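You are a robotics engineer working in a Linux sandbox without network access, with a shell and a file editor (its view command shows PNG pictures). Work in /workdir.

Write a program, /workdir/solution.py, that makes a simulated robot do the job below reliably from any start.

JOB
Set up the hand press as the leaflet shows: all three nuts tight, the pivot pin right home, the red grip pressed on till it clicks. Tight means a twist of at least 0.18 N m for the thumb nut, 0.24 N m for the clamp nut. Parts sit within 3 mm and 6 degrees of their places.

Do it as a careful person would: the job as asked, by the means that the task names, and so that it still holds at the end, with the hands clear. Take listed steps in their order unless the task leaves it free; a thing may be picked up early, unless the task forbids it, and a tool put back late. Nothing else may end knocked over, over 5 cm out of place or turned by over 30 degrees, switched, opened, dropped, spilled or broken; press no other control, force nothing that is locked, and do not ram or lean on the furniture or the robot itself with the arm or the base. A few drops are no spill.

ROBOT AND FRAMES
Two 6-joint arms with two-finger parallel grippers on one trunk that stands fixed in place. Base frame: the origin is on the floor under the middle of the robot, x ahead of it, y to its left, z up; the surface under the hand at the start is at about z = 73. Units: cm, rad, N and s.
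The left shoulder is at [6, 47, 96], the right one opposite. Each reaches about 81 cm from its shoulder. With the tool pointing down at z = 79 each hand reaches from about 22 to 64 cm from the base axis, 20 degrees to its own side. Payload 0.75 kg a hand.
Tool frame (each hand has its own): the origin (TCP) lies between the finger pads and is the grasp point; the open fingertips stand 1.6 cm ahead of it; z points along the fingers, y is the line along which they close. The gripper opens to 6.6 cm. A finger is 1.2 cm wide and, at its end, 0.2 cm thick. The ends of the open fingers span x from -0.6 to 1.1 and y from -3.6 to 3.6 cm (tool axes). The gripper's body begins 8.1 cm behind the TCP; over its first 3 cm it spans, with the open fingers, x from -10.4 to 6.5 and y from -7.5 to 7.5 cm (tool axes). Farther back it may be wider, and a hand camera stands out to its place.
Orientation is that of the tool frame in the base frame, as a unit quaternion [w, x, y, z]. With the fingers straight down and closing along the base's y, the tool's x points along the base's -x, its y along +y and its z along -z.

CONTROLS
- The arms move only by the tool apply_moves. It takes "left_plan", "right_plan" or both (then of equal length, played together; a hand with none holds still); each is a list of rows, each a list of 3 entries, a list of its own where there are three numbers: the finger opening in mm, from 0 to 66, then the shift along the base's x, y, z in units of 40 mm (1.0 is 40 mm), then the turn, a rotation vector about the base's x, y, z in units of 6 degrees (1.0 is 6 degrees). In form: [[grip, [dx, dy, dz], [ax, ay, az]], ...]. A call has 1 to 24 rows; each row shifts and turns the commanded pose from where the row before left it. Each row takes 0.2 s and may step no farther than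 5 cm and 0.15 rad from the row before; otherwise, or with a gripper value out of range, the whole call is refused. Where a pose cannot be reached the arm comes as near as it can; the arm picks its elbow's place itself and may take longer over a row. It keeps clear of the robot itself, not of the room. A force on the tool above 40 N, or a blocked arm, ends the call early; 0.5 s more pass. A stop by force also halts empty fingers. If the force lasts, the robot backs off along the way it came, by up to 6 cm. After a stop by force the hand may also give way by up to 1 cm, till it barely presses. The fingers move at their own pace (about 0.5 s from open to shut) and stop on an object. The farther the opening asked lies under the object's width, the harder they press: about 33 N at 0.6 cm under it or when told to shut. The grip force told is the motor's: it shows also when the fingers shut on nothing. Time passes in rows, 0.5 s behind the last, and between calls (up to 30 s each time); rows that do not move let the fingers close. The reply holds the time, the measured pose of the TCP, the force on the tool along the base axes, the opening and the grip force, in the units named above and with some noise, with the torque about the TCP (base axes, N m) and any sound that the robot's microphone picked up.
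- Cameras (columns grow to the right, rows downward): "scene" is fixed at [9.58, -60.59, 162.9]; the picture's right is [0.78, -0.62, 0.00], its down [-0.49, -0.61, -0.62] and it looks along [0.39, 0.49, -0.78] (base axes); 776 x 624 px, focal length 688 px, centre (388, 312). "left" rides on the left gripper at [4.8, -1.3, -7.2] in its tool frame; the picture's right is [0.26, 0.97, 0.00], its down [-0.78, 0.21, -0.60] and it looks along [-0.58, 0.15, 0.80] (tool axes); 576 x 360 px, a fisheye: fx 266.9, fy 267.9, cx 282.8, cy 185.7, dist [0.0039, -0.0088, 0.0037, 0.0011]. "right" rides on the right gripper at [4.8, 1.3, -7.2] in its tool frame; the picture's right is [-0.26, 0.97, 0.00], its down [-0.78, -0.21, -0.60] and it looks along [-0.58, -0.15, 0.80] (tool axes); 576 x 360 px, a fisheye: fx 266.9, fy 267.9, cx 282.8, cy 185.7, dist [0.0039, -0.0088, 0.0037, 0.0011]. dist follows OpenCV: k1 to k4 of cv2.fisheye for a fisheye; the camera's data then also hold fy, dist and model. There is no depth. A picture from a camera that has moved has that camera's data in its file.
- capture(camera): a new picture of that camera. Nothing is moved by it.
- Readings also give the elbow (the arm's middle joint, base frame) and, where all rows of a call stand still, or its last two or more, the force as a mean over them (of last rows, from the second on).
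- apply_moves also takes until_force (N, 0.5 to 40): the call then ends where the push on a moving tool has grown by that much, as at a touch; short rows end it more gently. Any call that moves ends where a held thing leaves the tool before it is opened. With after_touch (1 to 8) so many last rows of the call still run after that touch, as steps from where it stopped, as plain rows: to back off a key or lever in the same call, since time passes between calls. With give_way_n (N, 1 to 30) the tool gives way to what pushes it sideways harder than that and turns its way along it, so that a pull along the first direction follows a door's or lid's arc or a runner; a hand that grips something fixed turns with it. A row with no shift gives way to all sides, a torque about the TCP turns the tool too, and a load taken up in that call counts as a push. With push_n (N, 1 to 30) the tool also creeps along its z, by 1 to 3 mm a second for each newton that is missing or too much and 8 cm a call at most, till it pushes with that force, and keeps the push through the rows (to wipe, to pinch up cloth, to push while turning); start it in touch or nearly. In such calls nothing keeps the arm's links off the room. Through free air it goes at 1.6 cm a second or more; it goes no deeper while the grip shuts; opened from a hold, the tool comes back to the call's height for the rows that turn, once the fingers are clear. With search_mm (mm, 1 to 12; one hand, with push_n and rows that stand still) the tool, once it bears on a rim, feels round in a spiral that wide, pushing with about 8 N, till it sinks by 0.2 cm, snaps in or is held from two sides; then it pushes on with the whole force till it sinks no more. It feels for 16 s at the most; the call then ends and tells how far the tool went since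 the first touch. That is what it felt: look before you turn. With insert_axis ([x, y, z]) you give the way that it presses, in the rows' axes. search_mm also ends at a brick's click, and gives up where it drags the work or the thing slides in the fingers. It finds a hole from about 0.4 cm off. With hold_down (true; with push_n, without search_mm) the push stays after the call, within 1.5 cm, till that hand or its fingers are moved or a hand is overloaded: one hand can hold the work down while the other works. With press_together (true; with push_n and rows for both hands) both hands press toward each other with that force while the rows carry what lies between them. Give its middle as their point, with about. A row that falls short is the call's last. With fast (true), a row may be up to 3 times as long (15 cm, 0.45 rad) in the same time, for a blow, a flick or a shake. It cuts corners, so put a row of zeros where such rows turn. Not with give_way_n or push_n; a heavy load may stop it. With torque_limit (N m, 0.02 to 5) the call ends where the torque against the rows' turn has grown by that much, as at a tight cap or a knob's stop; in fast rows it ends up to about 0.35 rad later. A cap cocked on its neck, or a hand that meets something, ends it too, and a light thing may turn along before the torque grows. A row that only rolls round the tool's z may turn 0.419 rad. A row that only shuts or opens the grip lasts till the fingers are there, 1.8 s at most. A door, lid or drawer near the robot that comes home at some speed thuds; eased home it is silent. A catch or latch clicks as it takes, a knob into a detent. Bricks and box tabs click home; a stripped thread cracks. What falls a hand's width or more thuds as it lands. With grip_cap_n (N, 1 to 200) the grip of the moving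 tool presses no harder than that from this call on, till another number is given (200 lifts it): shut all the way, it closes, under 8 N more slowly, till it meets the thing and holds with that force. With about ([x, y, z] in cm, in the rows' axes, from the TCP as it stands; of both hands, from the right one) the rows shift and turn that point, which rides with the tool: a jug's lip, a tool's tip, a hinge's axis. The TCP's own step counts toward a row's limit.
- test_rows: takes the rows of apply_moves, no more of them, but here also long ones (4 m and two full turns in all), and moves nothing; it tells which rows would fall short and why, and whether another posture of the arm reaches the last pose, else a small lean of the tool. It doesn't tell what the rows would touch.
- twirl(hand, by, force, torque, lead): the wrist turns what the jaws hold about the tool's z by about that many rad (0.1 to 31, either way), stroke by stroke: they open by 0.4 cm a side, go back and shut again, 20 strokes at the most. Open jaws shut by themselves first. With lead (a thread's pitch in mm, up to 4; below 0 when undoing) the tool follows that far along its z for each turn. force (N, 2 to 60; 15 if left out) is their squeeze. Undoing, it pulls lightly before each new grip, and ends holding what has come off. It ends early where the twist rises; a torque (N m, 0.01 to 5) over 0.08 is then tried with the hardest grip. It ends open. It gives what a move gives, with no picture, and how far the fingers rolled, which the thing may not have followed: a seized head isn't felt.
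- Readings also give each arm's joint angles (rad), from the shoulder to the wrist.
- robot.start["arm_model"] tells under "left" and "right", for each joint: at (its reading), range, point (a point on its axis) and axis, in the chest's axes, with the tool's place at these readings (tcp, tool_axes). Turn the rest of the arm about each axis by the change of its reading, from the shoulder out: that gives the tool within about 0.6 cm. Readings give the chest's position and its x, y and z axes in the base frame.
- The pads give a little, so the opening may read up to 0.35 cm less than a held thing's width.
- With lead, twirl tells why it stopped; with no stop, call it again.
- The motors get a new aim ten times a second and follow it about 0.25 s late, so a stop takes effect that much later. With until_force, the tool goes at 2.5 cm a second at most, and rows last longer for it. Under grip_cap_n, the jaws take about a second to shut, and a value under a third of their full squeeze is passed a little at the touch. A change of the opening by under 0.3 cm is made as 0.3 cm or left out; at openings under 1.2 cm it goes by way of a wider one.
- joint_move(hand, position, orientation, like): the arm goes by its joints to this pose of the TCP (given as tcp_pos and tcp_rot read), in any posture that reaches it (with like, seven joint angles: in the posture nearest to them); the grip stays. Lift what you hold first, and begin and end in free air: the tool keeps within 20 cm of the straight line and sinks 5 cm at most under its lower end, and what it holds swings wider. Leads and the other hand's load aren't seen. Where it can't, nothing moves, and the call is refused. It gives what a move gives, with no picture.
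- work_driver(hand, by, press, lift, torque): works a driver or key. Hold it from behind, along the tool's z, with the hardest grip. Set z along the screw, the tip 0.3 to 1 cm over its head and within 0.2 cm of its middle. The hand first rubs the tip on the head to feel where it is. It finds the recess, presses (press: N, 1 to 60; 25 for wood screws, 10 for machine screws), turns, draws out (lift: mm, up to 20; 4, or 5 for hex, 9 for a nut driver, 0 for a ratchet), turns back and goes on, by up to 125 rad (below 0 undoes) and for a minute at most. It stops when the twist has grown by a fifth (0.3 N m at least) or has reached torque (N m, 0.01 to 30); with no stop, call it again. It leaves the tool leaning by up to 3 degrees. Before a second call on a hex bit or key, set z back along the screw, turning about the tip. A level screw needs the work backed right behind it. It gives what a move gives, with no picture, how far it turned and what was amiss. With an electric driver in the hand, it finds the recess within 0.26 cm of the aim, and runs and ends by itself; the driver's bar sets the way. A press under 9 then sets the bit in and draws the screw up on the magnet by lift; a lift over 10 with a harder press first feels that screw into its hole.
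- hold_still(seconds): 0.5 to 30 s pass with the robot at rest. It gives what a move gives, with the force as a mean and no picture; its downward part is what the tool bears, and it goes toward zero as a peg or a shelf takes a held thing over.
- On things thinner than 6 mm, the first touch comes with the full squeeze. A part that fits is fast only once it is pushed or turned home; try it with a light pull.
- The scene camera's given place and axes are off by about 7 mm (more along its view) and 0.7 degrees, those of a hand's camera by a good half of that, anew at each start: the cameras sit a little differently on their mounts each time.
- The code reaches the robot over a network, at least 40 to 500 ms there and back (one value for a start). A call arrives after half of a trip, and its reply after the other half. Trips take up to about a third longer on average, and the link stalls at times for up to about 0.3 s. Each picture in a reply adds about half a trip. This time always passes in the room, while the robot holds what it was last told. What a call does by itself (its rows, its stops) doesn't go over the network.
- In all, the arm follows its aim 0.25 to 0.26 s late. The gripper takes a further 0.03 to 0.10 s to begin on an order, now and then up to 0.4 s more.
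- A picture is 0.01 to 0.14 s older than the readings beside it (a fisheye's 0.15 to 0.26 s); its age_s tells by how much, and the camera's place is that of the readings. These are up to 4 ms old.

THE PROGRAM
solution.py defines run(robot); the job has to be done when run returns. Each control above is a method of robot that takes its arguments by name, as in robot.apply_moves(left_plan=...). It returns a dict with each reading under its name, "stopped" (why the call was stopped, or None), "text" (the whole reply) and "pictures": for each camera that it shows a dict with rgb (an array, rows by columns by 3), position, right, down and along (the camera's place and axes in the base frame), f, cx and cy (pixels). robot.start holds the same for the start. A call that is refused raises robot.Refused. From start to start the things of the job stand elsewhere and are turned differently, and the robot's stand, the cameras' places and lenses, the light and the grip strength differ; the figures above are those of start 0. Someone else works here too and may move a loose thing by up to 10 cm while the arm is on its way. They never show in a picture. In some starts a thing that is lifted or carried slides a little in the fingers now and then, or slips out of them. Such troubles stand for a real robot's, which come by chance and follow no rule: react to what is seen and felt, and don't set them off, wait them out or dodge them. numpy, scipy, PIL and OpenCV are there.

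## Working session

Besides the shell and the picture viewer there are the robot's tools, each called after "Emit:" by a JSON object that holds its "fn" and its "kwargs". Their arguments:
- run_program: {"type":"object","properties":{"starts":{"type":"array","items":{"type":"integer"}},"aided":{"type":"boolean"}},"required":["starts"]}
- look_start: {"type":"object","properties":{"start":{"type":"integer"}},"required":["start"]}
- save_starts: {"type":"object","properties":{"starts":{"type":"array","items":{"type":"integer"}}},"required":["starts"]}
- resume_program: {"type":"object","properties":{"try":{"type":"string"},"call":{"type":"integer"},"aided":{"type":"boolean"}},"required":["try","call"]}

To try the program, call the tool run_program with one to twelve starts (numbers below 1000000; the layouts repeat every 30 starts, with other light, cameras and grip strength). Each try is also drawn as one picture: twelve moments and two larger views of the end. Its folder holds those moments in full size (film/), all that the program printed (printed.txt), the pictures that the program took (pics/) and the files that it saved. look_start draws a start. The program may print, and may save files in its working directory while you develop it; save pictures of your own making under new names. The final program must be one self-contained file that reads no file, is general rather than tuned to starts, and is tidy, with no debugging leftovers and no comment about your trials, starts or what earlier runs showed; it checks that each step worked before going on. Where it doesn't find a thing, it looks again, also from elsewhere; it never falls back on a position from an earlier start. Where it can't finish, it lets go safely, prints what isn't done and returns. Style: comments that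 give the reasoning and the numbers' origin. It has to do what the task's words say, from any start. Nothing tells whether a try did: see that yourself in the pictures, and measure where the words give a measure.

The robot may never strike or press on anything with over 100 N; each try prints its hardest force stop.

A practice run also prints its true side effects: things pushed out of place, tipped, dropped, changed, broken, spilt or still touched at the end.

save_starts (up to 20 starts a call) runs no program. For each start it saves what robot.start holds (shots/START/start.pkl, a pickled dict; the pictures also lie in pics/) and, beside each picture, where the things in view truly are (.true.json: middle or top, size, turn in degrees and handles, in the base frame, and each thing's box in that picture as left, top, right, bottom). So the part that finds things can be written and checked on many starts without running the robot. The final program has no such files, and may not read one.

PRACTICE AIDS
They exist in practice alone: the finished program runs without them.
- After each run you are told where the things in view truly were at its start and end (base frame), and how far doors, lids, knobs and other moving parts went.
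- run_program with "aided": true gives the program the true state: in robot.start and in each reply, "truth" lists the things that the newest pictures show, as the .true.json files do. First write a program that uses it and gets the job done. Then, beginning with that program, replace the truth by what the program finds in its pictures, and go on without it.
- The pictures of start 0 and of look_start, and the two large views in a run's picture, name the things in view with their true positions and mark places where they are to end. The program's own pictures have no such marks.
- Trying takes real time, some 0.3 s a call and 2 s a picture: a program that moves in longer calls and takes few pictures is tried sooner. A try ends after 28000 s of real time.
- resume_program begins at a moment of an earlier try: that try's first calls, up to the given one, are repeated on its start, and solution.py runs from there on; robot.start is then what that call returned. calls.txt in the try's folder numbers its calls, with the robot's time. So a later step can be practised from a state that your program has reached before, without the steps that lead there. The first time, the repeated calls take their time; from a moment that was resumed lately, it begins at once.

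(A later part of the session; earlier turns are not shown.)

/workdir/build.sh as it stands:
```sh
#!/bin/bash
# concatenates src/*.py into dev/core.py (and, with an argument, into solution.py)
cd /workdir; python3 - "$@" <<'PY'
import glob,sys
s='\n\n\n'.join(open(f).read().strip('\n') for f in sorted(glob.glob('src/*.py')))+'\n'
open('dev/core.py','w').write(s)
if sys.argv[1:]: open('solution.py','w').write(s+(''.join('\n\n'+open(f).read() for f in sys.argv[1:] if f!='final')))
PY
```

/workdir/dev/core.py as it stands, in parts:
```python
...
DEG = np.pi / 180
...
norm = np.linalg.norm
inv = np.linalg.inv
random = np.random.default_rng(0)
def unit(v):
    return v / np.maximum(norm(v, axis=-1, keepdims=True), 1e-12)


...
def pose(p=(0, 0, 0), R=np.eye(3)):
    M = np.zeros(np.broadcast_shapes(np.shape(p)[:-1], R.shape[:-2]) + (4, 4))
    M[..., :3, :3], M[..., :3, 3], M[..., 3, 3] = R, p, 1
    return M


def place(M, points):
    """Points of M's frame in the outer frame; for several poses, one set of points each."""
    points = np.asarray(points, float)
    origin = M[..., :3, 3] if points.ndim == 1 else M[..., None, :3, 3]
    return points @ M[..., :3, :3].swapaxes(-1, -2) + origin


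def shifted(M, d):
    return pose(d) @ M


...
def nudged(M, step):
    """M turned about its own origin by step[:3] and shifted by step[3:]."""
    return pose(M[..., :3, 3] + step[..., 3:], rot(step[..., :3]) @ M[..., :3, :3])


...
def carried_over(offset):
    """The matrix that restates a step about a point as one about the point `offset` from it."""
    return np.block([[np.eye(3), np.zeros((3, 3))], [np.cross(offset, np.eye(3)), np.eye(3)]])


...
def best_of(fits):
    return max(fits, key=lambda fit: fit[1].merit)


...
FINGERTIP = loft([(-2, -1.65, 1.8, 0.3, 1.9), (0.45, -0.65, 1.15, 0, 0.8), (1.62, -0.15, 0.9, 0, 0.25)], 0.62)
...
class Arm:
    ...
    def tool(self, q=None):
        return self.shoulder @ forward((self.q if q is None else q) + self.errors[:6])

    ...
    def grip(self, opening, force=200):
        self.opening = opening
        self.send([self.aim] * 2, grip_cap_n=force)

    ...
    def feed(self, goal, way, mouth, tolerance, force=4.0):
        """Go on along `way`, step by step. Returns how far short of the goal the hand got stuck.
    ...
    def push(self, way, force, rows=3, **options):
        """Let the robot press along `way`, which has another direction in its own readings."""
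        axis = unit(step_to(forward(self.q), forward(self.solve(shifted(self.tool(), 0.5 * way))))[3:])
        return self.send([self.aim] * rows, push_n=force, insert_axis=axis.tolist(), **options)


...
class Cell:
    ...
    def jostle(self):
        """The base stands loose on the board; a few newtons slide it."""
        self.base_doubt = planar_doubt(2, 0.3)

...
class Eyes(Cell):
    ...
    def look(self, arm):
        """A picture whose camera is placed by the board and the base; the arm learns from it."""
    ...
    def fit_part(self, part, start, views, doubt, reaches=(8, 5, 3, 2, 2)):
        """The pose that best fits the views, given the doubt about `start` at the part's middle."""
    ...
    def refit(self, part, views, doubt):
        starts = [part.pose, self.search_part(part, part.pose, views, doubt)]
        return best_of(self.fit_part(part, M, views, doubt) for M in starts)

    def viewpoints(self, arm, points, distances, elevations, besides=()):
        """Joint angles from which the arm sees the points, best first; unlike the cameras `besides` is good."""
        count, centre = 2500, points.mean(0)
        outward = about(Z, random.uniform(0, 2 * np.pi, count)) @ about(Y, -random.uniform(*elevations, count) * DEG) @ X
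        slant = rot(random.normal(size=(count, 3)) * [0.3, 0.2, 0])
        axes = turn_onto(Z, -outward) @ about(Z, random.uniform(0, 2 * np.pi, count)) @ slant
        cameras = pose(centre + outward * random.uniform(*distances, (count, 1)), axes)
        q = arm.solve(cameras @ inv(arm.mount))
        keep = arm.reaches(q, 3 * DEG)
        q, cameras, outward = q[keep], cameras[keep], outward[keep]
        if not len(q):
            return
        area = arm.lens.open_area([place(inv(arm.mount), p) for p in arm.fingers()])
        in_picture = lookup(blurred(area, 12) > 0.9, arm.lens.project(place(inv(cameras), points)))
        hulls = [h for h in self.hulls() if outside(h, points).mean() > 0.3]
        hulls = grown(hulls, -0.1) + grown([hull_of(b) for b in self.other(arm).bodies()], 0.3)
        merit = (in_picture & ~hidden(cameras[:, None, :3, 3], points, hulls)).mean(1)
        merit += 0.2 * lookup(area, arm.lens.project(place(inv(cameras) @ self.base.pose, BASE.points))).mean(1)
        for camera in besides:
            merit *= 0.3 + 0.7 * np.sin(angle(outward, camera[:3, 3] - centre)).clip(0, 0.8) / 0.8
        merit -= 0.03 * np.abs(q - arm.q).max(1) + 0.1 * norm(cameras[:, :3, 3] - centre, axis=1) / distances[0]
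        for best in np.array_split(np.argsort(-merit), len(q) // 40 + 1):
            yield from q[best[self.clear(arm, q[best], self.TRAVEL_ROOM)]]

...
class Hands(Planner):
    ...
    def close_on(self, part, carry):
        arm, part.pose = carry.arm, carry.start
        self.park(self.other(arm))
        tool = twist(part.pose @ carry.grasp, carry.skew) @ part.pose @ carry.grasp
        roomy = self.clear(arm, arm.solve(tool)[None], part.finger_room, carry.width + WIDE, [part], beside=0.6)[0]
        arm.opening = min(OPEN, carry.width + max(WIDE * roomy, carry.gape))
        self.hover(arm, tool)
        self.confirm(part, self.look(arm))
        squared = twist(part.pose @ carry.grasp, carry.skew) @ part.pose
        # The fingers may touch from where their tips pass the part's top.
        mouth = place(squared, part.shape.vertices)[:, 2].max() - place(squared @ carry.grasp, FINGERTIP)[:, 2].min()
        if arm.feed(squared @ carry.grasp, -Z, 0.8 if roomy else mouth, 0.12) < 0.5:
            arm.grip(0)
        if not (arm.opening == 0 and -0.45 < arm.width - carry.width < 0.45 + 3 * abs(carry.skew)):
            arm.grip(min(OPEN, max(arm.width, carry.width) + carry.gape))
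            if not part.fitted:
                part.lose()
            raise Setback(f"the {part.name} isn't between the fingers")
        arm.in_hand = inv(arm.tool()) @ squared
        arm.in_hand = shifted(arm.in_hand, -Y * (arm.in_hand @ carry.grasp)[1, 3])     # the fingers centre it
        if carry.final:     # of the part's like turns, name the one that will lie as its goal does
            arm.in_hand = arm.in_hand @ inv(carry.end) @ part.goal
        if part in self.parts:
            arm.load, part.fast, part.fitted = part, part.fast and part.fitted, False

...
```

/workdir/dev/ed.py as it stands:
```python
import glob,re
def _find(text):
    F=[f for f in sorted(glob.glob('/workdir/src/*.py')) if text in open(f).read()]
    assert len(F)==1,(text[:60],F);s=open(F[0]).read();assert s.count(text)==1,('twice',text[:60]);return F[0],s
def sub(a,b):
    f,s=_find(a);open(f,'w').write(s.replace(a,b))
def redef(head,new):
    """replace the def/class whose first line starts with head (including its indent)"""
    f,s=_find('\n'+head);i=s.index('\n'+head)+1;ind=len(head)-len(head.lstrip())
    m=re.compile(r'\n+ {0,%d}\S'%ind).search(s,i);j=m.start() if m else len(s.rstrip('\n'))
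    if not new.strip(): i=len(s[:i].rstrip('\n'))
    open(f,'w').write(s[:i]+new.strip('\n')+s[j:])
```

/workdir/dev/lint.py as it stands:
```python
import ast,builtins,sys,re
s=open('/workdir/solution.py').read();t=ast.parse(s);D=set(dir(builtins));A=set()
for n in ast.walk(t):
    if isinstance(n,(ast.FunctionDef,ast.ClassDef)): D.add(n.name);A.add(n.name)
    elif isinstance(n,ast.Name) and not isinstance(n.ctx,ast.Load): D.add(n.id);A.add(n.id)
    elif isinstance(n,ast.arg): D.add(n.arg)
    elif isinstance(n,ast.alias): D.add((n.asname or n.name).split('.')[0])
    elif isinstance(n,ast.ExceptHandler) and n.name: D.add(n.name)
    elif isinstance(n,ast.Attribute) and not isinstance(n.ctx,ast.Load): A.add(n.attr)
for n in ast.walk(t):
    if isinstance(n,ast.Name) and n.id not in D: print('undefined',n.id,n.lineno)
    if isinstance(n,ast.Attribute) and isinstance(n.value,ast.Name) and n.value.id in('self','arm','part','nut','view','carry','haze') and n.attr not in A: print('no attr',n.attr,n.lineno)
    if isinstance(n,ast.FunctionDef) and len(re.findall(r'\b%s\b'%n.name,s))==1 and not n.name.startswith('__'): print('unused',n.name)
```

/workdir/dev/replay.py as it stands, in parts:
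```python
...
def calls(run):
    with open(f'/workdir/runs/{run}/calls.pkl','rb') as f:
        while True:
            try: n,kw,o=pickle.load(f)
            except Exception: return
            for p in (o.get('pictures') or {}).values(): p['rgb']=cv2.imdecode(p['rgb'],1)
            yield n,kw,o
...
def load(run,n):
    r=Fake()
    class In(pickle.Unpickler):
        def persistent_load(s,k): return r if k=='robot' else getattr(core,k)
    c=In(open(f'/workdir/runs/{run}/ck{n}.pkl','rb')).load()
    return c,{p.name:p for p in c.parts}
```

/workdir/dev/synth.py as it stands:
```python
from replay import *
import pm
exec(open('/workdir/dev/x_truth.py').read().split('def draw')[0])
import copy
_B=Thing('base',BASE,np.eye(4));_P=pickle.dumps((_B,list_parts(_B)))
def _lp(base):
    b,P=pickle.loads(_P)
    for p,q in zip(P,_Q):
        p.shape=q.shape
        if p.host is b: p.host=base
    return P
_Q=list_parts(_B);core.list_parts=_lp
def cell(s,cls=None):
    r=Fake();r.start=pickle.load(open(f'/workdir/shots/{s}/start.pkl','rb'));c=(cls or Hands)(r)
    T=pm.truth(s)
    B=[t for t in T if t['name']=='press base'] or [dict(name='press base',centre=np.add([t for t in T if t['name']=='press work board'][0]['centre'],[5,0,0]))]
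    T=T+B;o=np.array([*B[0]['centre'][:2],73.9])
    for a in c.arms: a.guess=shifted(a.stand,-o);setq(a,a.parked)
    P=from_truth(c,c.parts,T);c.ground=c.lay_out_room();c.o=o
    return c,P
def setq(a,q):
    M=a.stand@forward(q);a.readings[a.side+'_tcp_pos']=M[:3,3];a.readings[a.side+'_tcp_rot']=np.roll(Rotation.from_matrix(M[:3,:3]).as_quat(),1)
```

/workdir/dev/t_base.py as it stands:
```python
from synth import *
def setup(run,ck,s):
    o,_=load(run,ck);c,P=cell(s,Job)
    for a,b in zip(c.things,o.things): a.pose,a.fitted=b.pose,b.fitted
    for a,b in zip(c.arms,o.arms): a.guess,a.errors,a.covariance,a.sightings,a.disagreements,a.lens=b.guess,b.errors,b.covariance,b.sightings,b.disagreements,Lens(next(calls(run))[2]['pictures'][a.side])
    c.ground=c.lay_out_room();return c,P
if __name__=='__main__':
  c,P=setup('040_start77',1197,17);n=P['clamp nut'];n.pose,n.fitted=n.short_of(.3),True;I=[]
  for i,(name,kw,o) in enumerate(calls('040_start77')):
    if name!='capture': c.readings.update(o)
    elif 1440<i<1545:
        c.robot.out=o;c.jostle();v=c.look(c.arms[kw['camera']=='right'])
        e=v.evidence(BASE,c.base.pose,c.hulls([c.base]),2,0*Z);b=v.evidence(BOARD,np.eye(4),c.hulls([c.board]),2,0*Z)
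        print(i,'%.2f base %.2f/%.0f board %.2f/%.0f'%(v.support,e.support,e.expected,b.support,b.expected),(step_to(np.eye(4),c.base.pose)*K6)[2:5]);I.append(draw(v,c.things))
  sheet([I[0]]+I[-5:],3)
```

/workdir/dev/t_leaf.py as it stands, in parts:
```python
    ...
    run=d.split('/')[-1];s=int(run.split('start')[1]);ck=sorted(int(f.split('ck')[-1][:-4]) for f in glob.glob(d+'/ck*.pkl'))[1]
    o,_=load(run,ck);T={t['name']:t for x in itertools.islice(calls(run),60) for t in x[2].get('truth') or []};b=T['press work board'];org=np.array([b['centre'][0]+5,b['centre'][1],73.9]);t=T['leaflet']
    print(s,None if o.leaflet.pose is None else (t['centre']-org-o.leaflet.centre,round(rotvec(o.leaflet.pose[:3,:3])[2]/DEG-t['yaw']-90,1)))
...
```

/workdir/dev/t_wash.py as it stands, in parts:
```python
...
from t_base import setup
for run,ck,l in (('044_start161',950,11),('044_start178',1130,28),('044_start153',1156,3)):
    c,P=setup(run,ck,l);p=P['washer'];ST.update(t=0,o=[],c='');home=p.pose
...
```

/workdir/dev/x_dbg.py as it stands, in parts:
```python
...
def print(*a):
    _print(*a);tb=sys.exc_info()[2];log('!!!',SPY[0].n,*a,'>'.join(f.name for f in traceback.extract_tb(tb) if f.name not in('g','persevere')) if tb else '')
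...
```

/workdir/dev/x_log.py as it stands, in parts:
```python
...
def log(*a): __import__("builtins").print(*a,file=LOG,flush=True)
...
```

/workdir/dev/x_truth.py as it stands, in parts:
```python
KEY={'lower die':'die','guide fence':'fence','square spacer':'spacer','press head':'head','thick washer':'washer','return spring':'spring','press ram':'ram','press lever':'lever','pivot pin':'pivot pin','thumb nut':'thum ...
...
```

View /workdir/tmp/a.jpg

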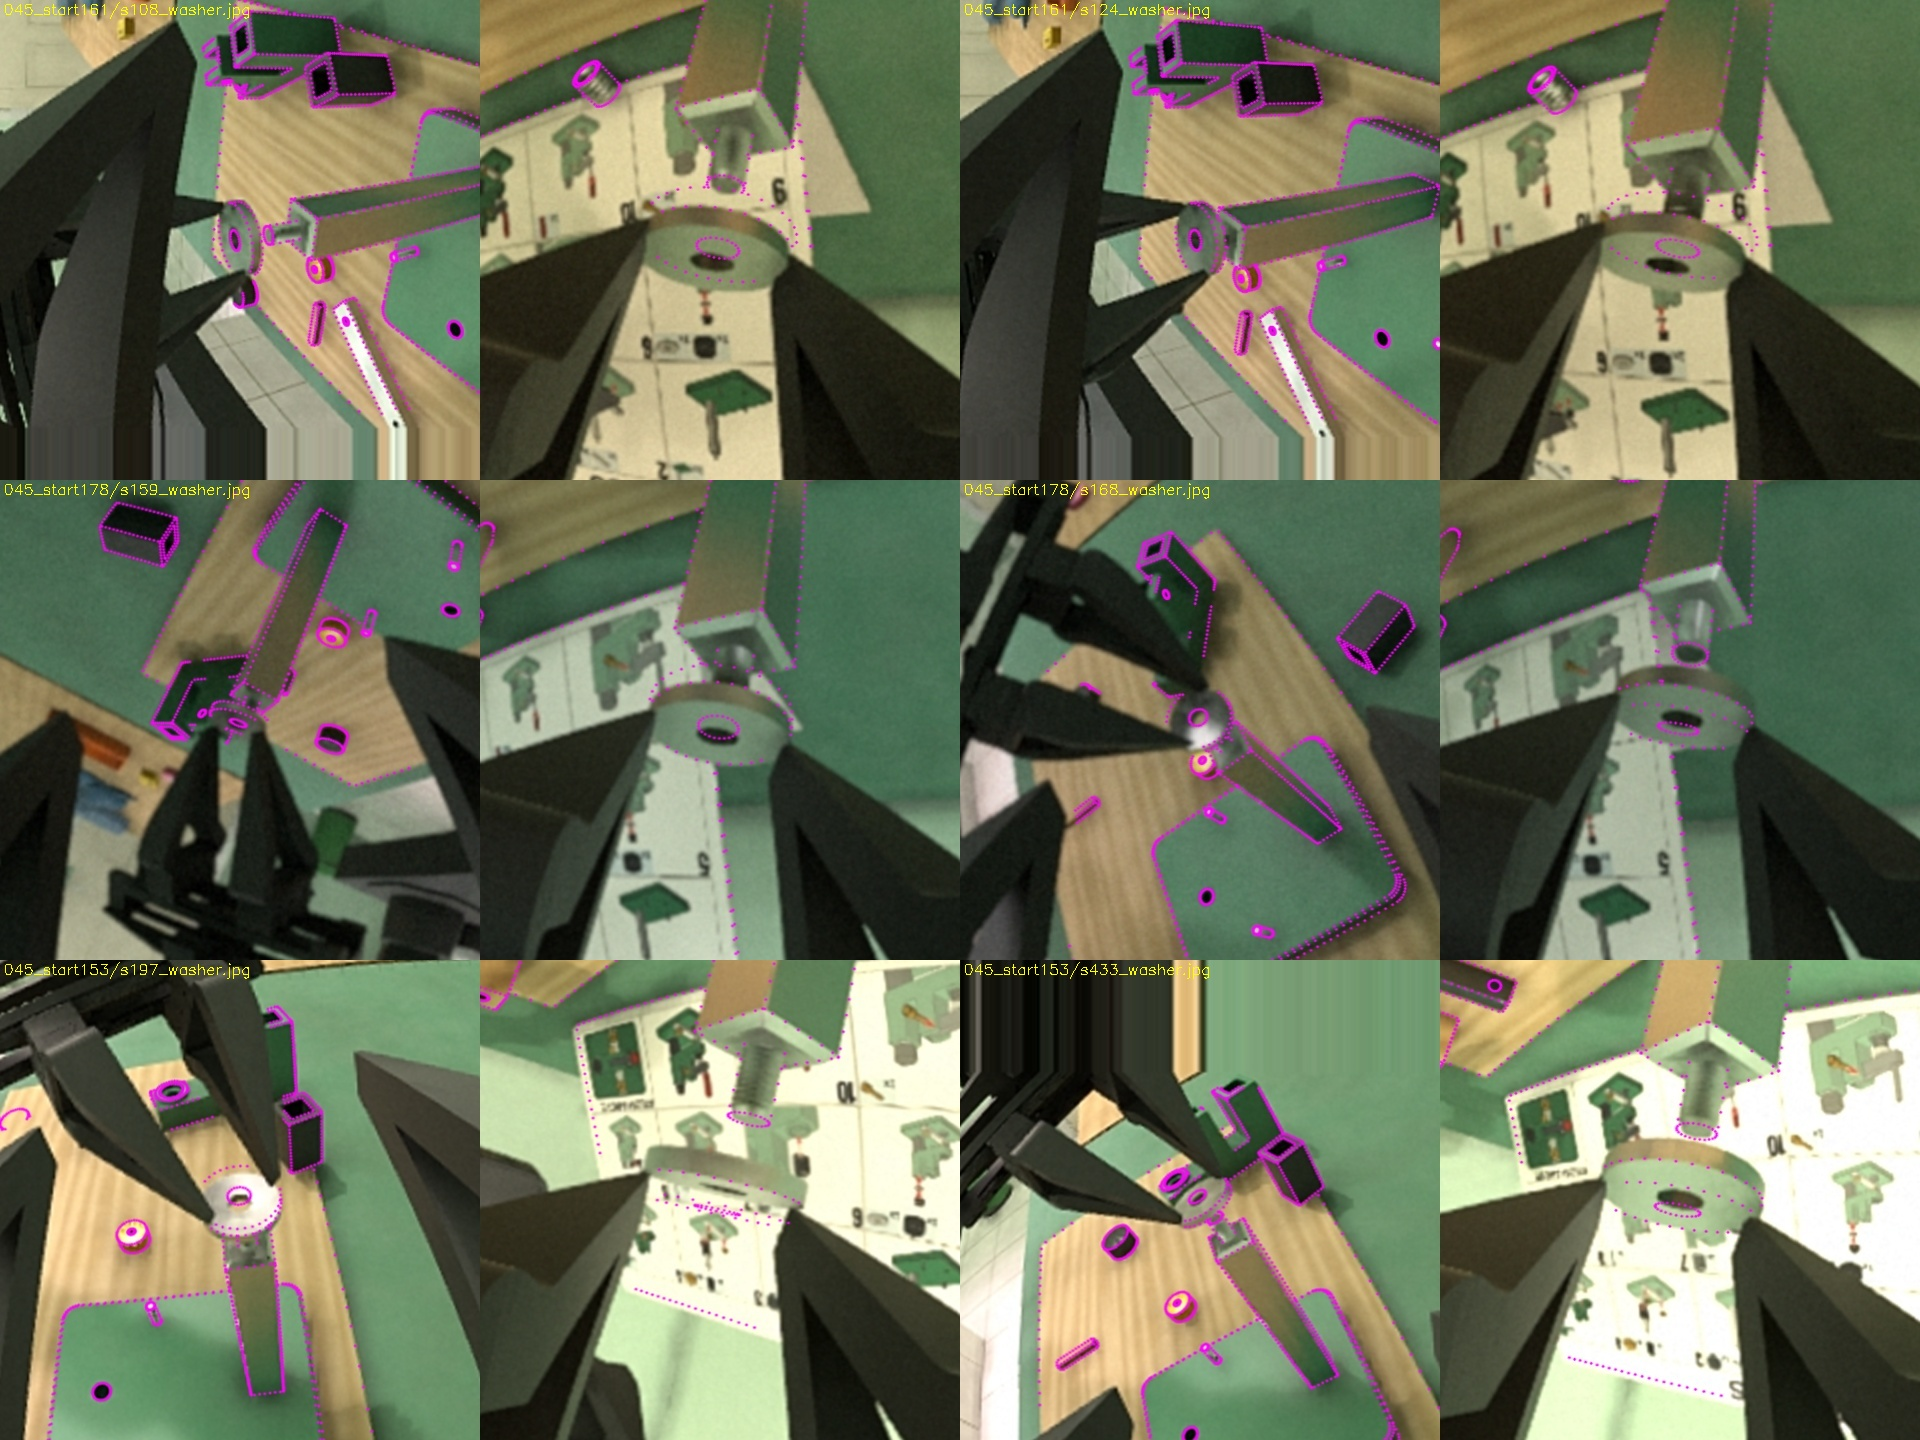

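```bash
cd /workdir && cat dev/t_spr.py | head -30; sed -n '/^class Evidence/,/^class View/p' src/e_vision.py; grep -n -A8 'def evolve\|def best_of' src/*.py | cut -d- -f3- ; python3 - <<'E'
import glob,re
for d in sorted(glob.glob('/workdir/runs/04[34]_*')):
    L=[l for l in open(d+'/log.txt') if 'TEXT' not in l or 'went' in l]
    for i,l in enumerate(L[:-2]):
        if l.startswith('====='): step=l[6:].split(' t ')[0]
        if ' feed ' in l and 'measured' in L[i+1]:
            v=[float(x) for x in re.search(r'\[(.*?)\]',l)[1].split()]
            lat=(v[3]**2+(v[5] if 'pin' in step else v[4])**2)**.5
            if lat>1.5 and abs(v[4] if 'pin' in step else v[5])<1.7: print(d[-3:],step,v[3:],'|',L[i+1].split('part')[1].strip(),'|',L[i+2].strip()[:52])
E
```

```text
from t_base import *
def views(run,ck,lay,a,b):
    c,P=setup(run,ck,lay);V=[]
    for i,(name,kw,o) in enumerate(calls(run)):
        if i>b: break
        if name!='capture': c.readings.update(o)
        elif a<=i:
            c.robot.out=o;v=c.look(c.arms[kw['camera']=='right']);v.i=i;V.append(v)
    return c,P,V
if __name__=='__main__':
  c,P,V=views('042_start105',446,15,130,222);p=P['spring'];at=np.array([-15.6,7.7,1.06])
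  print(p.rests[1])
  W=[v for v in V if v.shows(at[None],c.hulls()).all() and norm(v.pose[:3,3]-at)<40]
  M=pose(at*[1,1,0],about(Z,150*DEG))@p.rests[1]
  best=best_of(c.fit_part(p,pose(at*[1,1,0],about(Z,y*DEG))@p.rests[1],W[:5],planar_doubt(8,.3)) for y in range(0,180,15))
  print(best[0],best[1].support);p.pose=best[0]
  I=[];J=[]
  for v in W[:6]:
    u=v.pixels(at);crop=lambda im:cv2.resize(cv2.getRectSubPix(im,(70,70),tuple(u.tolist())),None,fx=3,fy=3,interpolation=cv2.INTER_CUBIC)
    I.append(crop(v.rgb[...,::-1].copy()));J.append(crop(cv2.cvtColor(np.uint8(255*v.likeness('glitter')),cv2.COLOR_GRAY2BGR)))
    e=c.fit_part(p,p.pose,[v],1e-8*np.eye(6),(2,))[1];print(v.i,round(norm(v.pose[:3,3]-at)),'%.2f %.0f'%(e.support,e.expected))
  sheet(I+J,6)
class Evidence:
    """Normal equations for a step, and how much of the expected edge length was found."""
    information: np.ndarray = dataclasses.field(default_factory=lambda: np.zeros((6, 6)))
    pull: np.ndarray = dataclasses.field(default_factory=lambda: np.zeros(6))
    found: float = 0.0
    expected: float = 0.0

    def __add__(self, other):
        return Evidence(self.information + other.information, self.pull + other.pull,
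                        self.found + other.found, self.expected + other.expected)

    def through(self, slopes):
        return Evidence(slopes.T @ self.information @ slopes, slopes.T @ self.pull, self.found, self.expected)

    @property
    def merit(self):
        return self.found - 0.3 * self.expected

    @property
    def support(self):
        return self.found / (self.expected + 2)


def best_of(fits):
    return max(fits, key=lambda fit: fit[1].merit)


def evolve(rate, doubt, count, blurs):
    """The best rated step within the doubt: keep the best few and scatter new ones round them, ever closer."""
    steps = random.multivariate_normal(np.zeros(6), doubt, count)
    for stage, blur in enumerate(blurs):
        best = steps[np.argsort(0.002 * dot(steps @ inv(doubt), steps) - rate(steps, blur))[:12]]
        parents = np.repeat(best, min(count // 20, 25), axis=0)
        # Differences between good steps point along the valley in which the best one lies.
        along = random.permutation(parents) - random.permutation(parents)
        scatter = random.multivariate_normal(np.zeros(6), doubt, len(parents)) * 0.3 * 0.55 ** stage
        steps = np.vstack([best, parents + 0.4 * along + scatter])
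    return best[0]
src/e_vision.py:224:def best_of(fits):
    return max(fits, key=lambda fit: fit[1].merit)


src/e_vision.py:228:def evolve(rate, doubt, count, blurs):
    """The best rated step within the doubt: keep the best few and scatter new ones round them, ever closer."""
    steps = random.multivariate_normal(np.zeros(6), doubt, count)
    for stage, blur in enumerate(blurs):
        best = steps[np.argsort(0.002 * dot(steps @ inv(doubt), steps) - rate(steps, blur))[:12]]
        parents = np.repeat(best, min(count // 20, 25), axis=0)
        # Differences between good steps point along the valley in which the best one lies.
        along = random.permutation(parents) - random.permutation(parents)
        scatter = random.multivariate_normal(np.zeros(6), doubt, len(parents)) * 0.3 * 0.55 ** stage
122 screw_on clamp nut [-1.0, 1.3, 0.5] | 0.64 [-0.0 -1.5 -0.6 -0.9 -0.4 0.9] | 1160 examine 0.78 0.85 part 0.58 [7.8 0.3 1.7] T[0.0
128 screw_on left thumb nut [-1.5, 1.9, -0.0] | 0.80 [0.1 -1.8 -1.9 -2.3 -0.2 1.7] | 499 measured 0.75 0.78 part 0.82 [-0.2 -0.8 0.3 -0.7
128 screw_on right thumb nut [-1.6, 0.2, 0.6] | 0.73 [0.4 -2.3 -2.2 -1.7 0.1 -0.6] | 893 examine 0.78 0.86 part 0.82 [6.2 0.2 0.9] T[0.0 
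129 fit ram [2.0, 3.2, -0.7] | 0.66 [0.4 0.8 0.7 0.7 0.1 -0.8] | 1499 feed 7 [0.6 -0.2 0.1 4.1 4.5 29.1] J3 60 F [2.9
132 fit ram [-1.7, 0.1, -1.3] | 0.64 [0.1 0.1 0.1 -0.0 -0.2 -0.0] | 1838 feed 14 [0.9 -0.2 -0.0 3.0 3.6 2.3] J3 67 F [-3
142 fit ram [1.0, -2.1, 0.4] | 0.69 [0.3 0.2 0.4 0.1 -0.1 -0.1] | 2066 feed 13 [0.5 -1.1 0.2 4.0 3.4 3.6] J3 81 F [-4.
151 fit ram [-1.9, -0.4, -0.8] | 0.80 [0.2 0.0 0.4 -0.3 -0.2 -0.0] | 1494 feed 12 [-0.2 -0.2 -0.1 0.1 0.1 2.7] J3 65 F [-
153 fit pivot pin [1.1, 0.1, 2.0] | 0.83 [-0.3 0.3 -0.5 0.6 0.4 0.1] | 1987 feed 9 [-1.2 -0.2 0.8 0.4 -1.1 -0.2] J3 54 F [-
155 fit die [-1.2, -2.0, 0.0] | 0.88 [-1.0 0.6 -1.4 0.9 -0.3 -0.2] | 237 feed 29 [0.0 -0.0 0.1 -0.5 -0.3 -1.6] J3 70 F [-
156 fit pivot pin [-1.4, -1.2, -2.4] | 0.69 [0.1 -0.5 0.1 -0.2 0.2 -0.3] | 2040 feed 8 [0.0 -0.9 0.4 1.2 -1.8 -0.9] J3 58 F [-2
157 screw_on right thumb nut [-1.8, -0.2, 0.4] | 0.62 [-2.0 -3.6 0.3 -1.4 0.1 -0.2] | 607 examine 0.88 0.86 part 0.82 [6.0 0.1 0.9] T[0.0 
163 fit lever [-1.9, 1.9, -0.1] | 0.74 [1.2 8.1 -4.0 2.8 -2.8 -6.5] | 1610 measured 0.88 0.83 part 0.81 [-4.8 -2.6 0.3 -1.
166 fit ram [-1.4, -2.0, 0.5] | 0.87 [-0.3 -0.3 -0.5 -0.3 0.1 -0.3] | 1999 feed 12 [-0.2 -0.1 -0.3 0.1 0.2 2.8] J3 66 F [0
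168 screw_on left thumb nut [0.8, -1.3, 0.6] | 0.75 [0.1 -1.5 0.4 1.9 -0.1 -0.4] | 299 examine 0.87 0.80 part 0.86 [5.9 0.1 0.8] T[-0.0
168 fit ram [-2.5, -1.5, 0.1] | 0.85 [-1.1 -1.4 -1.4 -0.6 -0.4 1.1] | 1625 feed 14 [-0.9 -0.6 -0.8 2.2 -2.6 3.1] J3 89 F [
168 fit lever [-1.8, 0.6, 0.2] | 0.80 [-0.1 -0.4 -0.2 -0.3 0.4 -0.1] | 1677 feed 6 [0.2 -0.6 -0.6 1.2 0.8 3.0] J3 56 F [-3.
171 screw_on right thumb nut [-1.7, 0.8, 0.2] | 0.86 [0.5 -1.0 1.1 -1.4 -0.2 1.1] | 694 examine 0.90 0.74 part 0.80 [5.9 0.0 1.0] T[0.0 
178 fit fence [1.6, -1.7, 1.5] | 0.82 [0.1 -0.2 -0.1 0.2 -0.1 -0.7] | 119 feed 2 [-1.3 -0.9 0.3 5.5 -6.9 19.7] J3 65 F [-1
178 screw_on right thumb nut [1.3, 1.1, 0.4] | 0.77 [0.2 -0.2 -0.7 1.8 -0.1 -0.1] | 665 examine 0.75 0.87 part 0.77 [6.3 0.2 1.3] T[-0.0
```

```bash
cd /workdir && cat > dev/t_ml.py <<'E'
from t_base import *
import re
def case(run,n,name):
    ck=max(k for k in (int(re.findall(r'ck(\d+)',f)[0]) for f in glob.glob(f'/workdir/runs/{run}/ck*.pkl')) if k<n)
    c,P=setup(run,ck,int(run.split('start')[1])%30);p=P[name];V=[]
    if run.startswith('045'):
        o,_=load(run,ck)
        for t in c.things: t.pose=[u for u in o.things if u.name==t.name][0].pose
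    for i,(nm,kw,o) in enumerate(calls(run)):
        if i>n: break
        for t in o.get('truth') or []:
            if t['name']=='press work board': org=np.array([t['centre'][0]+5,t['centre'][1],73.9])
            if KEY.get(t['name']) and name.endswith(KEY[t['name']]): T=np.array(t['centre'])
        if nm!='capture': c.readings.update(o)
        elif i>=n-1:
            p.pose=shifted(p.goal,T-org-place(p.goal,p.shape.centre));c.jostle()
            c.robot.out=o;V.append(c.look(c.arms[kw['camera']=='right']))
    return c,p,V
def many(c,p,V,doubt,n):
    mid=pose(p.shape.centre);S=nudged(p.pose@mid,random.multivariate_normal(np.zeros(6),doubt,n))@inv(mid)
    return best_of(c.fit_part(p,M,V,doubt) for M in S)
if __name__=='__main__':
  for run,n,name in [('045_start161',108,'washer'),('045_start178',159,'washer'),('045_start178',168,'washer'),('045_start153',197,'washer'),('045_start153',433,'washer'),('044_start178',1150,'washer'),('044_start174',1859,'pivot pin'),('044_start174',1867,'pivot pin'),('044_start171',1112,'clamp nut')]:
    c,p,V=case(run,n,name);true=p.pose;tool=V[1].tool
    play=np.array([1.5 * DEG, 10 * DEG, 1.5 * DEG, 0.35, 0.1, 0.35]);spread = carried_over(p.centre - tool[:3, 3]) @ np.kron(np.eye(2), tool[:3, :3]) * (play + np.repeat([0, 0.05], 3));D=spread@spread.T
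    out=[[],[],[]];tt=[0,0,0]
    for k in range(5):
        p.pose=shifted(true,tool[:3,:3]@(unit(random.normal(size=3)*[1,.1,1])*.45))
        for j,f in enumerate((lambda:c.refit(p,V,D),lambda:many(c,p,V,D,30),lambda:best_of(c.refit(p,V,D) for _ in range(5)))):
            t=time.process_time();M,e=f();tt[j]+=time.process_time()-t;out[j].append('%.0f/%.0f'%(100*e.support,10*norm(place(M-true,p.shape.centre))))
    print(run[-3:],n,name[:5],*['| %.1fs '%(t/5)+' '.join(o) for t,o in zip(tt,out)],flush=True)
E
./py t_ml.py
```

```text
161 108 washe | 0.1s 52/3 52/3 51/3 52/3 66/5 | 0.6s 87/1 87/1 75/4 88/1 87/1 | 0.4s 52/3 52/3 52/3 52/3 66/5
178 159 washe | 0.1s 85/0 67/5 86/0 48/2 86/0 | 0.6s 86/0 85/0 86/0 86/0 85/0 | 0.4s 85/0 67/5 86/0 48/2 86/0
178 168 washe | 0.1s 79/1 80/1 67/2 79/1 79/1 | 0.6s 48/2 80/1 75/1 62/1 81/1 | 0.4s 81/1 48/2 80/1 80/1 49/2
153 197 washe | 0.1s 47/5 51/5 79/1 49/5 78/1 | 0.7s 74/1 80/1 77/1 70/3 71/1 | 0.4s 63/6 62/6 79/1 61/6 62/6
153 433 washe | 0.1s 40/5 50/3 68/2 37/4 68/2 | 0.7s 84/2 83/2 84/2 83/2 83/2 | 0.5s 40/5 50/3 68/2 39/6 68/2
178 1150 washe | 0.2s 84/1 52/3 46/4 82/1 84/1 | 0.9s 82/1 83/1 79/1 82/1 83/1 | 0.7s 84/1 50/5 47/7 82/1 84/1
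174 1859 pivot | 0.2s 53/2 55/1 54/2 54/2 52/2 | 0.9s 47/5 51/2 47/1 50/5 51/7 | 0.7s 59/1 56/2 57/1 56/2 54/1
174 1867 pivot | 0.2s 56/1 56/1 54/1 58/1 57/1 | 1.2s 49/7 51/2 48/4 50/7 54/1 | 0.8s 58/1 57/1 58/1 58/1 58/1
171 1112 clamp | 0.2s 64/1 63/1 64/1 62/1 60/1 | 0.8s 58/1 64/1 67/1 67/1 55/1 | 0.7s 66/1 64/1 60/1 66/1 66/1
```

```bash
cd /workdir && sed -n '/    def evidence/,/^def \|^class /p' src/e_vision.py; grep -n 'refit(' src/*.py | cut -c1-150
```

```text
    def evidence(self, shape, M, hulls, reach, pivot):
        """What the edges say about a step of the shape about the pivot."""
        points, pixel, normal, length, weight = self.edges(shape, M, hulls)
        if not len(points):
            return Evidence()
        offset, distinct = self.probe(pixel, normal, length, reach)
        gain = np.stack([dot(self.pixels(points + 1e-3 * a) - self.pixels(points), normal) * 1e3
                         for a in (X, Y, Z)], 1)
        J = np.c_[np.cross(points - pivot, gain), gain]
        # An edge is found to 0.25 px, but neighbours err alike, so each counts as good to 0.6 px.
        trust = weight * distinct / (1 + (2.5 * offset / reach) ** 2) ** 2 / 0.6 ** 2
        found = distinct * np.exp(-(offset / 1.2) ** 4)
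        if shape is RAM:        # its sides mirror their background, so an eighth of its outline never shows
            found /= 0.87
        if shape is SPRING:     # its outline is ragged and much the same from all sides
            found += (1 - found) * min(self.coils(M), 0.7)
        return Evidence(J.T @ (J * trust[:, None]), J.T @ (trust * offset), weight @ found, weight.sum())

    def coils(self, M):
        """From 0 to 1: how well glittering stripes run round the spring in this pose."""
        seen_from, (bearing, height) = inv(self.pose) @ M, grid(np.arange(0, 360, 15) * DEG, [0.5, 1.1, 1.7]).T
        outward = about(Z, bearing) @ X @ seen_from[:3, :3].T
        points = place(seen_from, np.outer(height, Z)) + outward
        facing = dot(outward, unit(points)) < -0.35
        pixel, (nx, ny) = [a[facing].T for a in self.trace(points, 0.1 * np.cross(outward, seen_from[:3, 2]))[:2]]
        stripes = dot(lookup(self.edge_map(4), pixel.T), np.c_[nx * nx - ny * ny, 2 * nx * ny])
        return np.clip(stripes @ lookup(self.tint_map("glitter", 2), pixel.T) / (len(stripes) + 1), 0, 1)


@dataclasses.dataclass
class Evidence:
src/h_eyes.py:102:    def refit(self, part, views, doubt):
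src/j_hands.py:350:        M, evidence = self.refit(part, [view], planar_doubt(3, 0.25))
src/j_hands.py:376:        M, evidence = self.refit(part, views, spread @ spread.T)
src/k_fit.py:97:            anyhow = self.refit(part, views, np.diag([15 * DEG * part.plainness] * 3 + [0.8] * 3) ** 2)
```

```bash
cd /workdir && cat > tmp/e2.py <<'E'
from ed import *
sub('''    def viewpoints(self''','''    def refit_widely(self, part, views, doubt):
        """A poor fit may have caught on the wrong edges; then many scattered starts may find a plainly better one."""
        fit, middle = self.refit(part, views, doubt), pose(part.shape.centre)
        for _ in range(3):
            if fit[1].support < 0.7:
                starts = nudged(part.pose @ middle, random.multivariate_normal(np.zeros(6), 1.5 * doubt, 25)) @ inv(middle)
                rival = self.fit_part(part, best_of(self.fit_part(part, M, views, doubt) for M in starts)[0], views, doubt)
                fit = rival if rival[1].support > fit[1].support + 0.1 and rival[1].found > 0.8 * fit[1].found else fit
        return fit

    def viewpoints(self''')
sub("M, evidence = self.refit(part, views, spread @ spread.T)","M, evidence = self.refit_widely(part, views, spread @ spread.T)")
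sub('''        if arm.feed(squared @ carry.grasp, -Z, 0.8 if roomy else mouth, 0.12) < 0.5:
            arm.grip(0)
''','''        if arm.feed(squared @ carry.grasp, -Z, min(0.8, mouth) if roomy else mouth, 0.12) < 0.5:
            if mouth < 0.4:     # so flat a part is only caught by fingers that touch the ground
                arm.push(-Z, 1.5)
            arm.grip(0)
''')
E
PYTHONPATH=dev python3 tmp/e2.py && ./build.sh && sed -i 's/lambda:many(c,p,V,D,30),lambda:best_of(c.refit(p,V,D) for _ in range(5)))/lambda:c.refit_widely(p,V,D))/; s/out=\[\[\],\[\],\[\]\]/out=[[],[]]/' dev/t_ml.py && ./py t_ml.py; cat > dev/t_m.py <<'E'
from synth import *
c,P=cell(0,Job)
for p in c.parts: print(p.name,[round(float((p.shape.vertices@r[2,:3]).max()-place(r@p.grasps[(r@p.grasps)[:,2,2]<.1],FINGERTIP)[...,2].min(1).max()+r[2,3]),2) for r in p.rests],end='; ')
E
./py t_m.py
```

```text
161 108 washe | 0.1s 52/3 52/3 52/3 74/4 52/3 | 0.9s 88/1 88/1 73/3 74/4 88/1
178 159 washe | 0.1s 48/2 48/2 46/2 69/5 69/4 | 0.8s 86/0 86/0 86/0 86/0 85/0
178 168 washe | 0.1s 47/2 79/1 79/1 47/2 48/2 | 0.4s 80/1 80/1 79/1 81/1 80/1
153 197 washe | 0.1s 62/6 79/1 79/1 79/1 78/1 | 0.6s 61/7 78/1 80/1 78/1 79/1
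153 433 washe | 0.1s 43/17 46/3 39/4 38/6 40/7 | 0.7s 83/2 83/2 83/2 83/2 82/2
178 1150 washe | 0.1s 52/3 43/5 44/6 44/5 57/4 | 0.7s 84/1 83/1 84/1 83/1 84/1
174 1859 pivot | 0.2s 56/2 54/4 55/1 51/2 56/1 | 2.4s 57/2 57/1 56/2 51/2 59/1
174 1867 pivot | 0.2s 57/1 53/1 54/1 56/1 52/0 | 3.0s 56/1 56/0 57/1 54/1 54/1
171 1112 clamp | 0.1s 64/1 63/1 63/1 65/1 63/1 | 1.8s 62/1 65/1 63/1 63/1 65/1
fence [0.72, 1.1]; die [0.92, 1.81, 2.42]; spacer [1.12, 2.12]; left thumb nut [0.8, 1.77]; right thumb nut [0.8, 1.77]; head [1.52, 1.32, 1.32]; washer [0.12]; clamp nut [1.27, 2.22]; spring [1.1, 1.58]; ram [0.97, 1.76, 1.81]; lever [2.52, 0.68, 0.68]; pivot pin [0.82, 1.34, 1.31]; red grip [2.27, 1.7]; 
```

```bash
cd /workdir && ./dbg && ./py lint.py | tail -n +5
```

```text
undefined choose 2508
```

Emit:
{"fn": "run_program", "kwargs": {"starts": [161,178,157], "aided": true}}

```text
start 161: the program ran to its end; ended at 653 s after 347 calls; force stops 1, the hardest at 40 N; side effects: none; picture: runs/046_start161/film.png
truly, at the start (base frame, cm): lower die middle [37.7, -34.4, 75.1], turned -15.0 degrees; guide fence middle [35.5, 9.7, 74.5], turned 55.0 degrees; square spacer middle [59.0, 16.3, 76.6], turned 33.0 degrees; press head middle [57.9, 28.3, 78.2], turned -151.0 degrees; thick washer middle [34.5, 18.5, 74.9], turned -90.0 degrees; return spring middle [65.2, -14.2, 74.0], turned -83.0 degrees; press ram middle [57.6, -34.3, 78.5], turned -118.0 degrees; press lever middle [53.3, -21.8, 77.6], turned -85.0 degrees; pivot pin middle [34.5, -26.1, 75.5], turned -44.0 degrees; thumb nut middle [40.8, 19.0, 74.5], turned 121.0 degrees; thumb nut middle [46.0, -10.4, 74.5], turned 166.0 degrees; clamp nut middle [29.8, 31.8, 74.9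], turned -109.0 degrees; lever grip middle [47.8, -17.3, 77.1], turned -87.0 degrees; press work board middle [45.5, 2.5, 75.4], turned -90.0 degrees; press base middle [50.5, 2.5, 82.5], turned -90.0 degrees
truly, at the end (base frame, cm): lower die middle [37.7, -34.4, 75.1], turned -15.0 degrees; guide fence middle [35.5, 9.7, 74.5], turned 55.0 degrees; square spacer middle [59.0, 16.3, 76.6], turned 33.0 degrees; press head middle [57.9, 28.3, 78.2], turned -151.0 degrees; thick washer middle [55.7, 3.1, 89.9], turned -104.0 degrees; return spring middle [65.2, -14.2, 74.0], turned -83.0 degrees; press ram middle [57.6, -34.3, 78.5], turned -118.0 degrees; press lever middle [53.3, -21.8, 77.6], turned -85.0 degrees; pivot pin middle [34.5, -26.1, 75.5], turned -36.0 degrees; thumb nut middle [40.8, 19.0, 74.5], turned 121.0 degrees; thumb nut middle [46.0, -10.4, 74.5], turned 166.0 degrees; clamp nut middle [29.8, 31.8, 74.9], turned -109.0 degrees; lever grip middle [47.8, -17.3, 77.1], turned -87.0 degrees
The press is set up.

start 178: the program ran to its end; ended at 988 s after 470 calls; force stops 0; side effects: none; picture: runs/046_start178/film.png
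truly, at the start (base frame, cm): lower die middle [43.9, -32.2, 75.1], turned 23.0 degrees; guide fence middle [32.2, -5.5, 74.5], turned 156.0 degrees; square spacer middle [67.7, 15.0, 74.6], turned -72.0 degrees; press head middle [53.5, 29.1, 78.2], turned -31.0 degrees; thick washer middle [34.5, 18.5, 74.9], turned -90.0 degrees; return spring middle [63.8, -25.2, 74.1], turned -132.0 degrees; press ram middle [57.9, -16.2, 78.5], turned 108.0 degrees; press lever middle [53.3, -21.8, 77.6], turned -85.0 degrees; pivot pin middle [34.5, -26.1, 75.5], turned -42.0 degrees; thumb nut middle [49.3, 14.0, 74.5], turned 59.0 degrees; thumb nut middle [41.4, -18.3, 74.5], turned 95.0 degrees; clamp nut middle [39.1, 31.1, 74.9], turned 23.0 degrees; lever grip middle [45.0, -23.2, 77.1], turned -94.0 degrees; press work board middle [45.5, 2.5, 75.4], turned -90.0 degrees; press base middle [50.5, 2.5, 82.5], turned -90.0 degrees
truly, at the end (base frame, cm): lower die middle [43.9, -32.2, 75.1], turned 23.0 degrees; guide fence middle [32.2, -5.5, 74.5], turned 156.0 degrees; square spacer middle [67.7, 15.0, 74.6], turned -72.0 degrees; press head middle [53.5, 29.1, 78.2], turned -31.0 degrees; thick washer middle [67.9, -1.0, 73.2], turned -60.0 degrees; return spring middle [63.8, -25.2, 74.1], turned -132.0 degrees; press ram middle [57.9, -16.2, 78.5], turned 107.0 degrees; press lever middle [53.4, -21.8, 77.6], turned -85.0 degrees; pivot pin middle [34.5, -26.2, 75.5], turned -36.0 degrees; thumb nut middle [49.3, 14.0, 74.5], turned 59.0 degrees; thumb nut middle [41.4, -18.3, 74.5], turned 95.0 degrees; clamp nut middle [39.1, 31.1, 74.9], turned 23.0 degrees; lever grip middle [45.0, -23.2, 77.1], turned -94.0 degrees; leaflet middle [78.2, -28.4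, 86.3], turned -87.0 degrees; press base middle [50.6, 2.4, 82.5], turned -90.0 degrees; press work board middle [45.5, 2.5, 75.4], turned -90.0 degrees
Setback: the washer isn't between the fingers.
Setback: the washer isn't seen in its place.
Setback: no hand can get at the washer.

start 157: the program ran to its end; ended at 629 s after 308 calls; force stops 0; side effects: none; picture: runs/046_start157/film.png
truly, at the start (base frame, cm): lower die middle [43.1, 8.3, 75.1], turned -80.0 degrees; guide fence middle [23.1, -20.1, 74.3], turned -80.0 degrees; square spacer middle [52.0, 29.5, 76.6], turned -112.0 degrees; press head middle [52.6, 16.9, 78.2], turned -77.0 degrees; thick washer middle [29.5, 13.5, 74.9], turned -90.0 degrees; return spring middle [50.9, -39.1, 75.0], turned 100.0 degrees; press ram middle [53.1, -22.8, 78.5], turned -146.0 degrees; press lever middle [48.3, -26.8, 77.6], turned -85.0 degrees; pivot pin middle [29.5, -31.1, 75.5], turned -38.0 degrees; thumb nut middle [37.8, 14.4, 74.5], turned -97.0 degrees; thumb nut middle [35.4, -21.0, 74.5], turned -18.0 degrees; clamp nut middle [32.1, 18.4, 74.9], turned -90.0 degrees; lever grip middle [36.0, -29.1, 77.1], turned -10.0 degrees; press base middle [45.5, -2.5, 82.5], turned -90.0 degrees; press work board middle [40.5, -2.5, 75.4], turned -90.0 degrees; leaflet middle [74.1, -25.4, 86.3], turned -93.0 degrees
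truly, at the end (base frame, cm): lower die middle [43.1, 8.3, 75.1], turned -80.0 degrees; guide fence middle [23.0, -20.1, 74.3], turned -80.0 degrees; square spacer middle [52.0, 29.5, 76.6], turned -112.0 degrees; press head middle [52.6, 16.9, 78.2], turned -77.0 degrees; thick washer middle [51.0, -2.5, 89.9], turned -87.0 degrees; return spring middle [50.9, -39.1, 75.0], turned 100.0 degrees; press ram middle [53.1, -22.8, 78.5], turned -146.0 degrees; press lever middle [48.3, -26.8, 77.6], turned -85.0 degrees; pivot pin middle [29.5, -31.1, 75.5], turned -36.0 degrees; thumb nut middle [37.8, 14.4, 74.5], turned -97.0 degrees; thumb nut middle [35.4, -21.0, 74.5], turned -19.0 degrees; clamp nut middle [32.1, 18.4, 74.9], turned -90.0 degrees; lever grip middle [36.0, -29.1, 77.1], turned -11.0 degrees; leaflet middle [74.1, -25.4, 86.3], turned -93.0 degrees
The press is set up.
```

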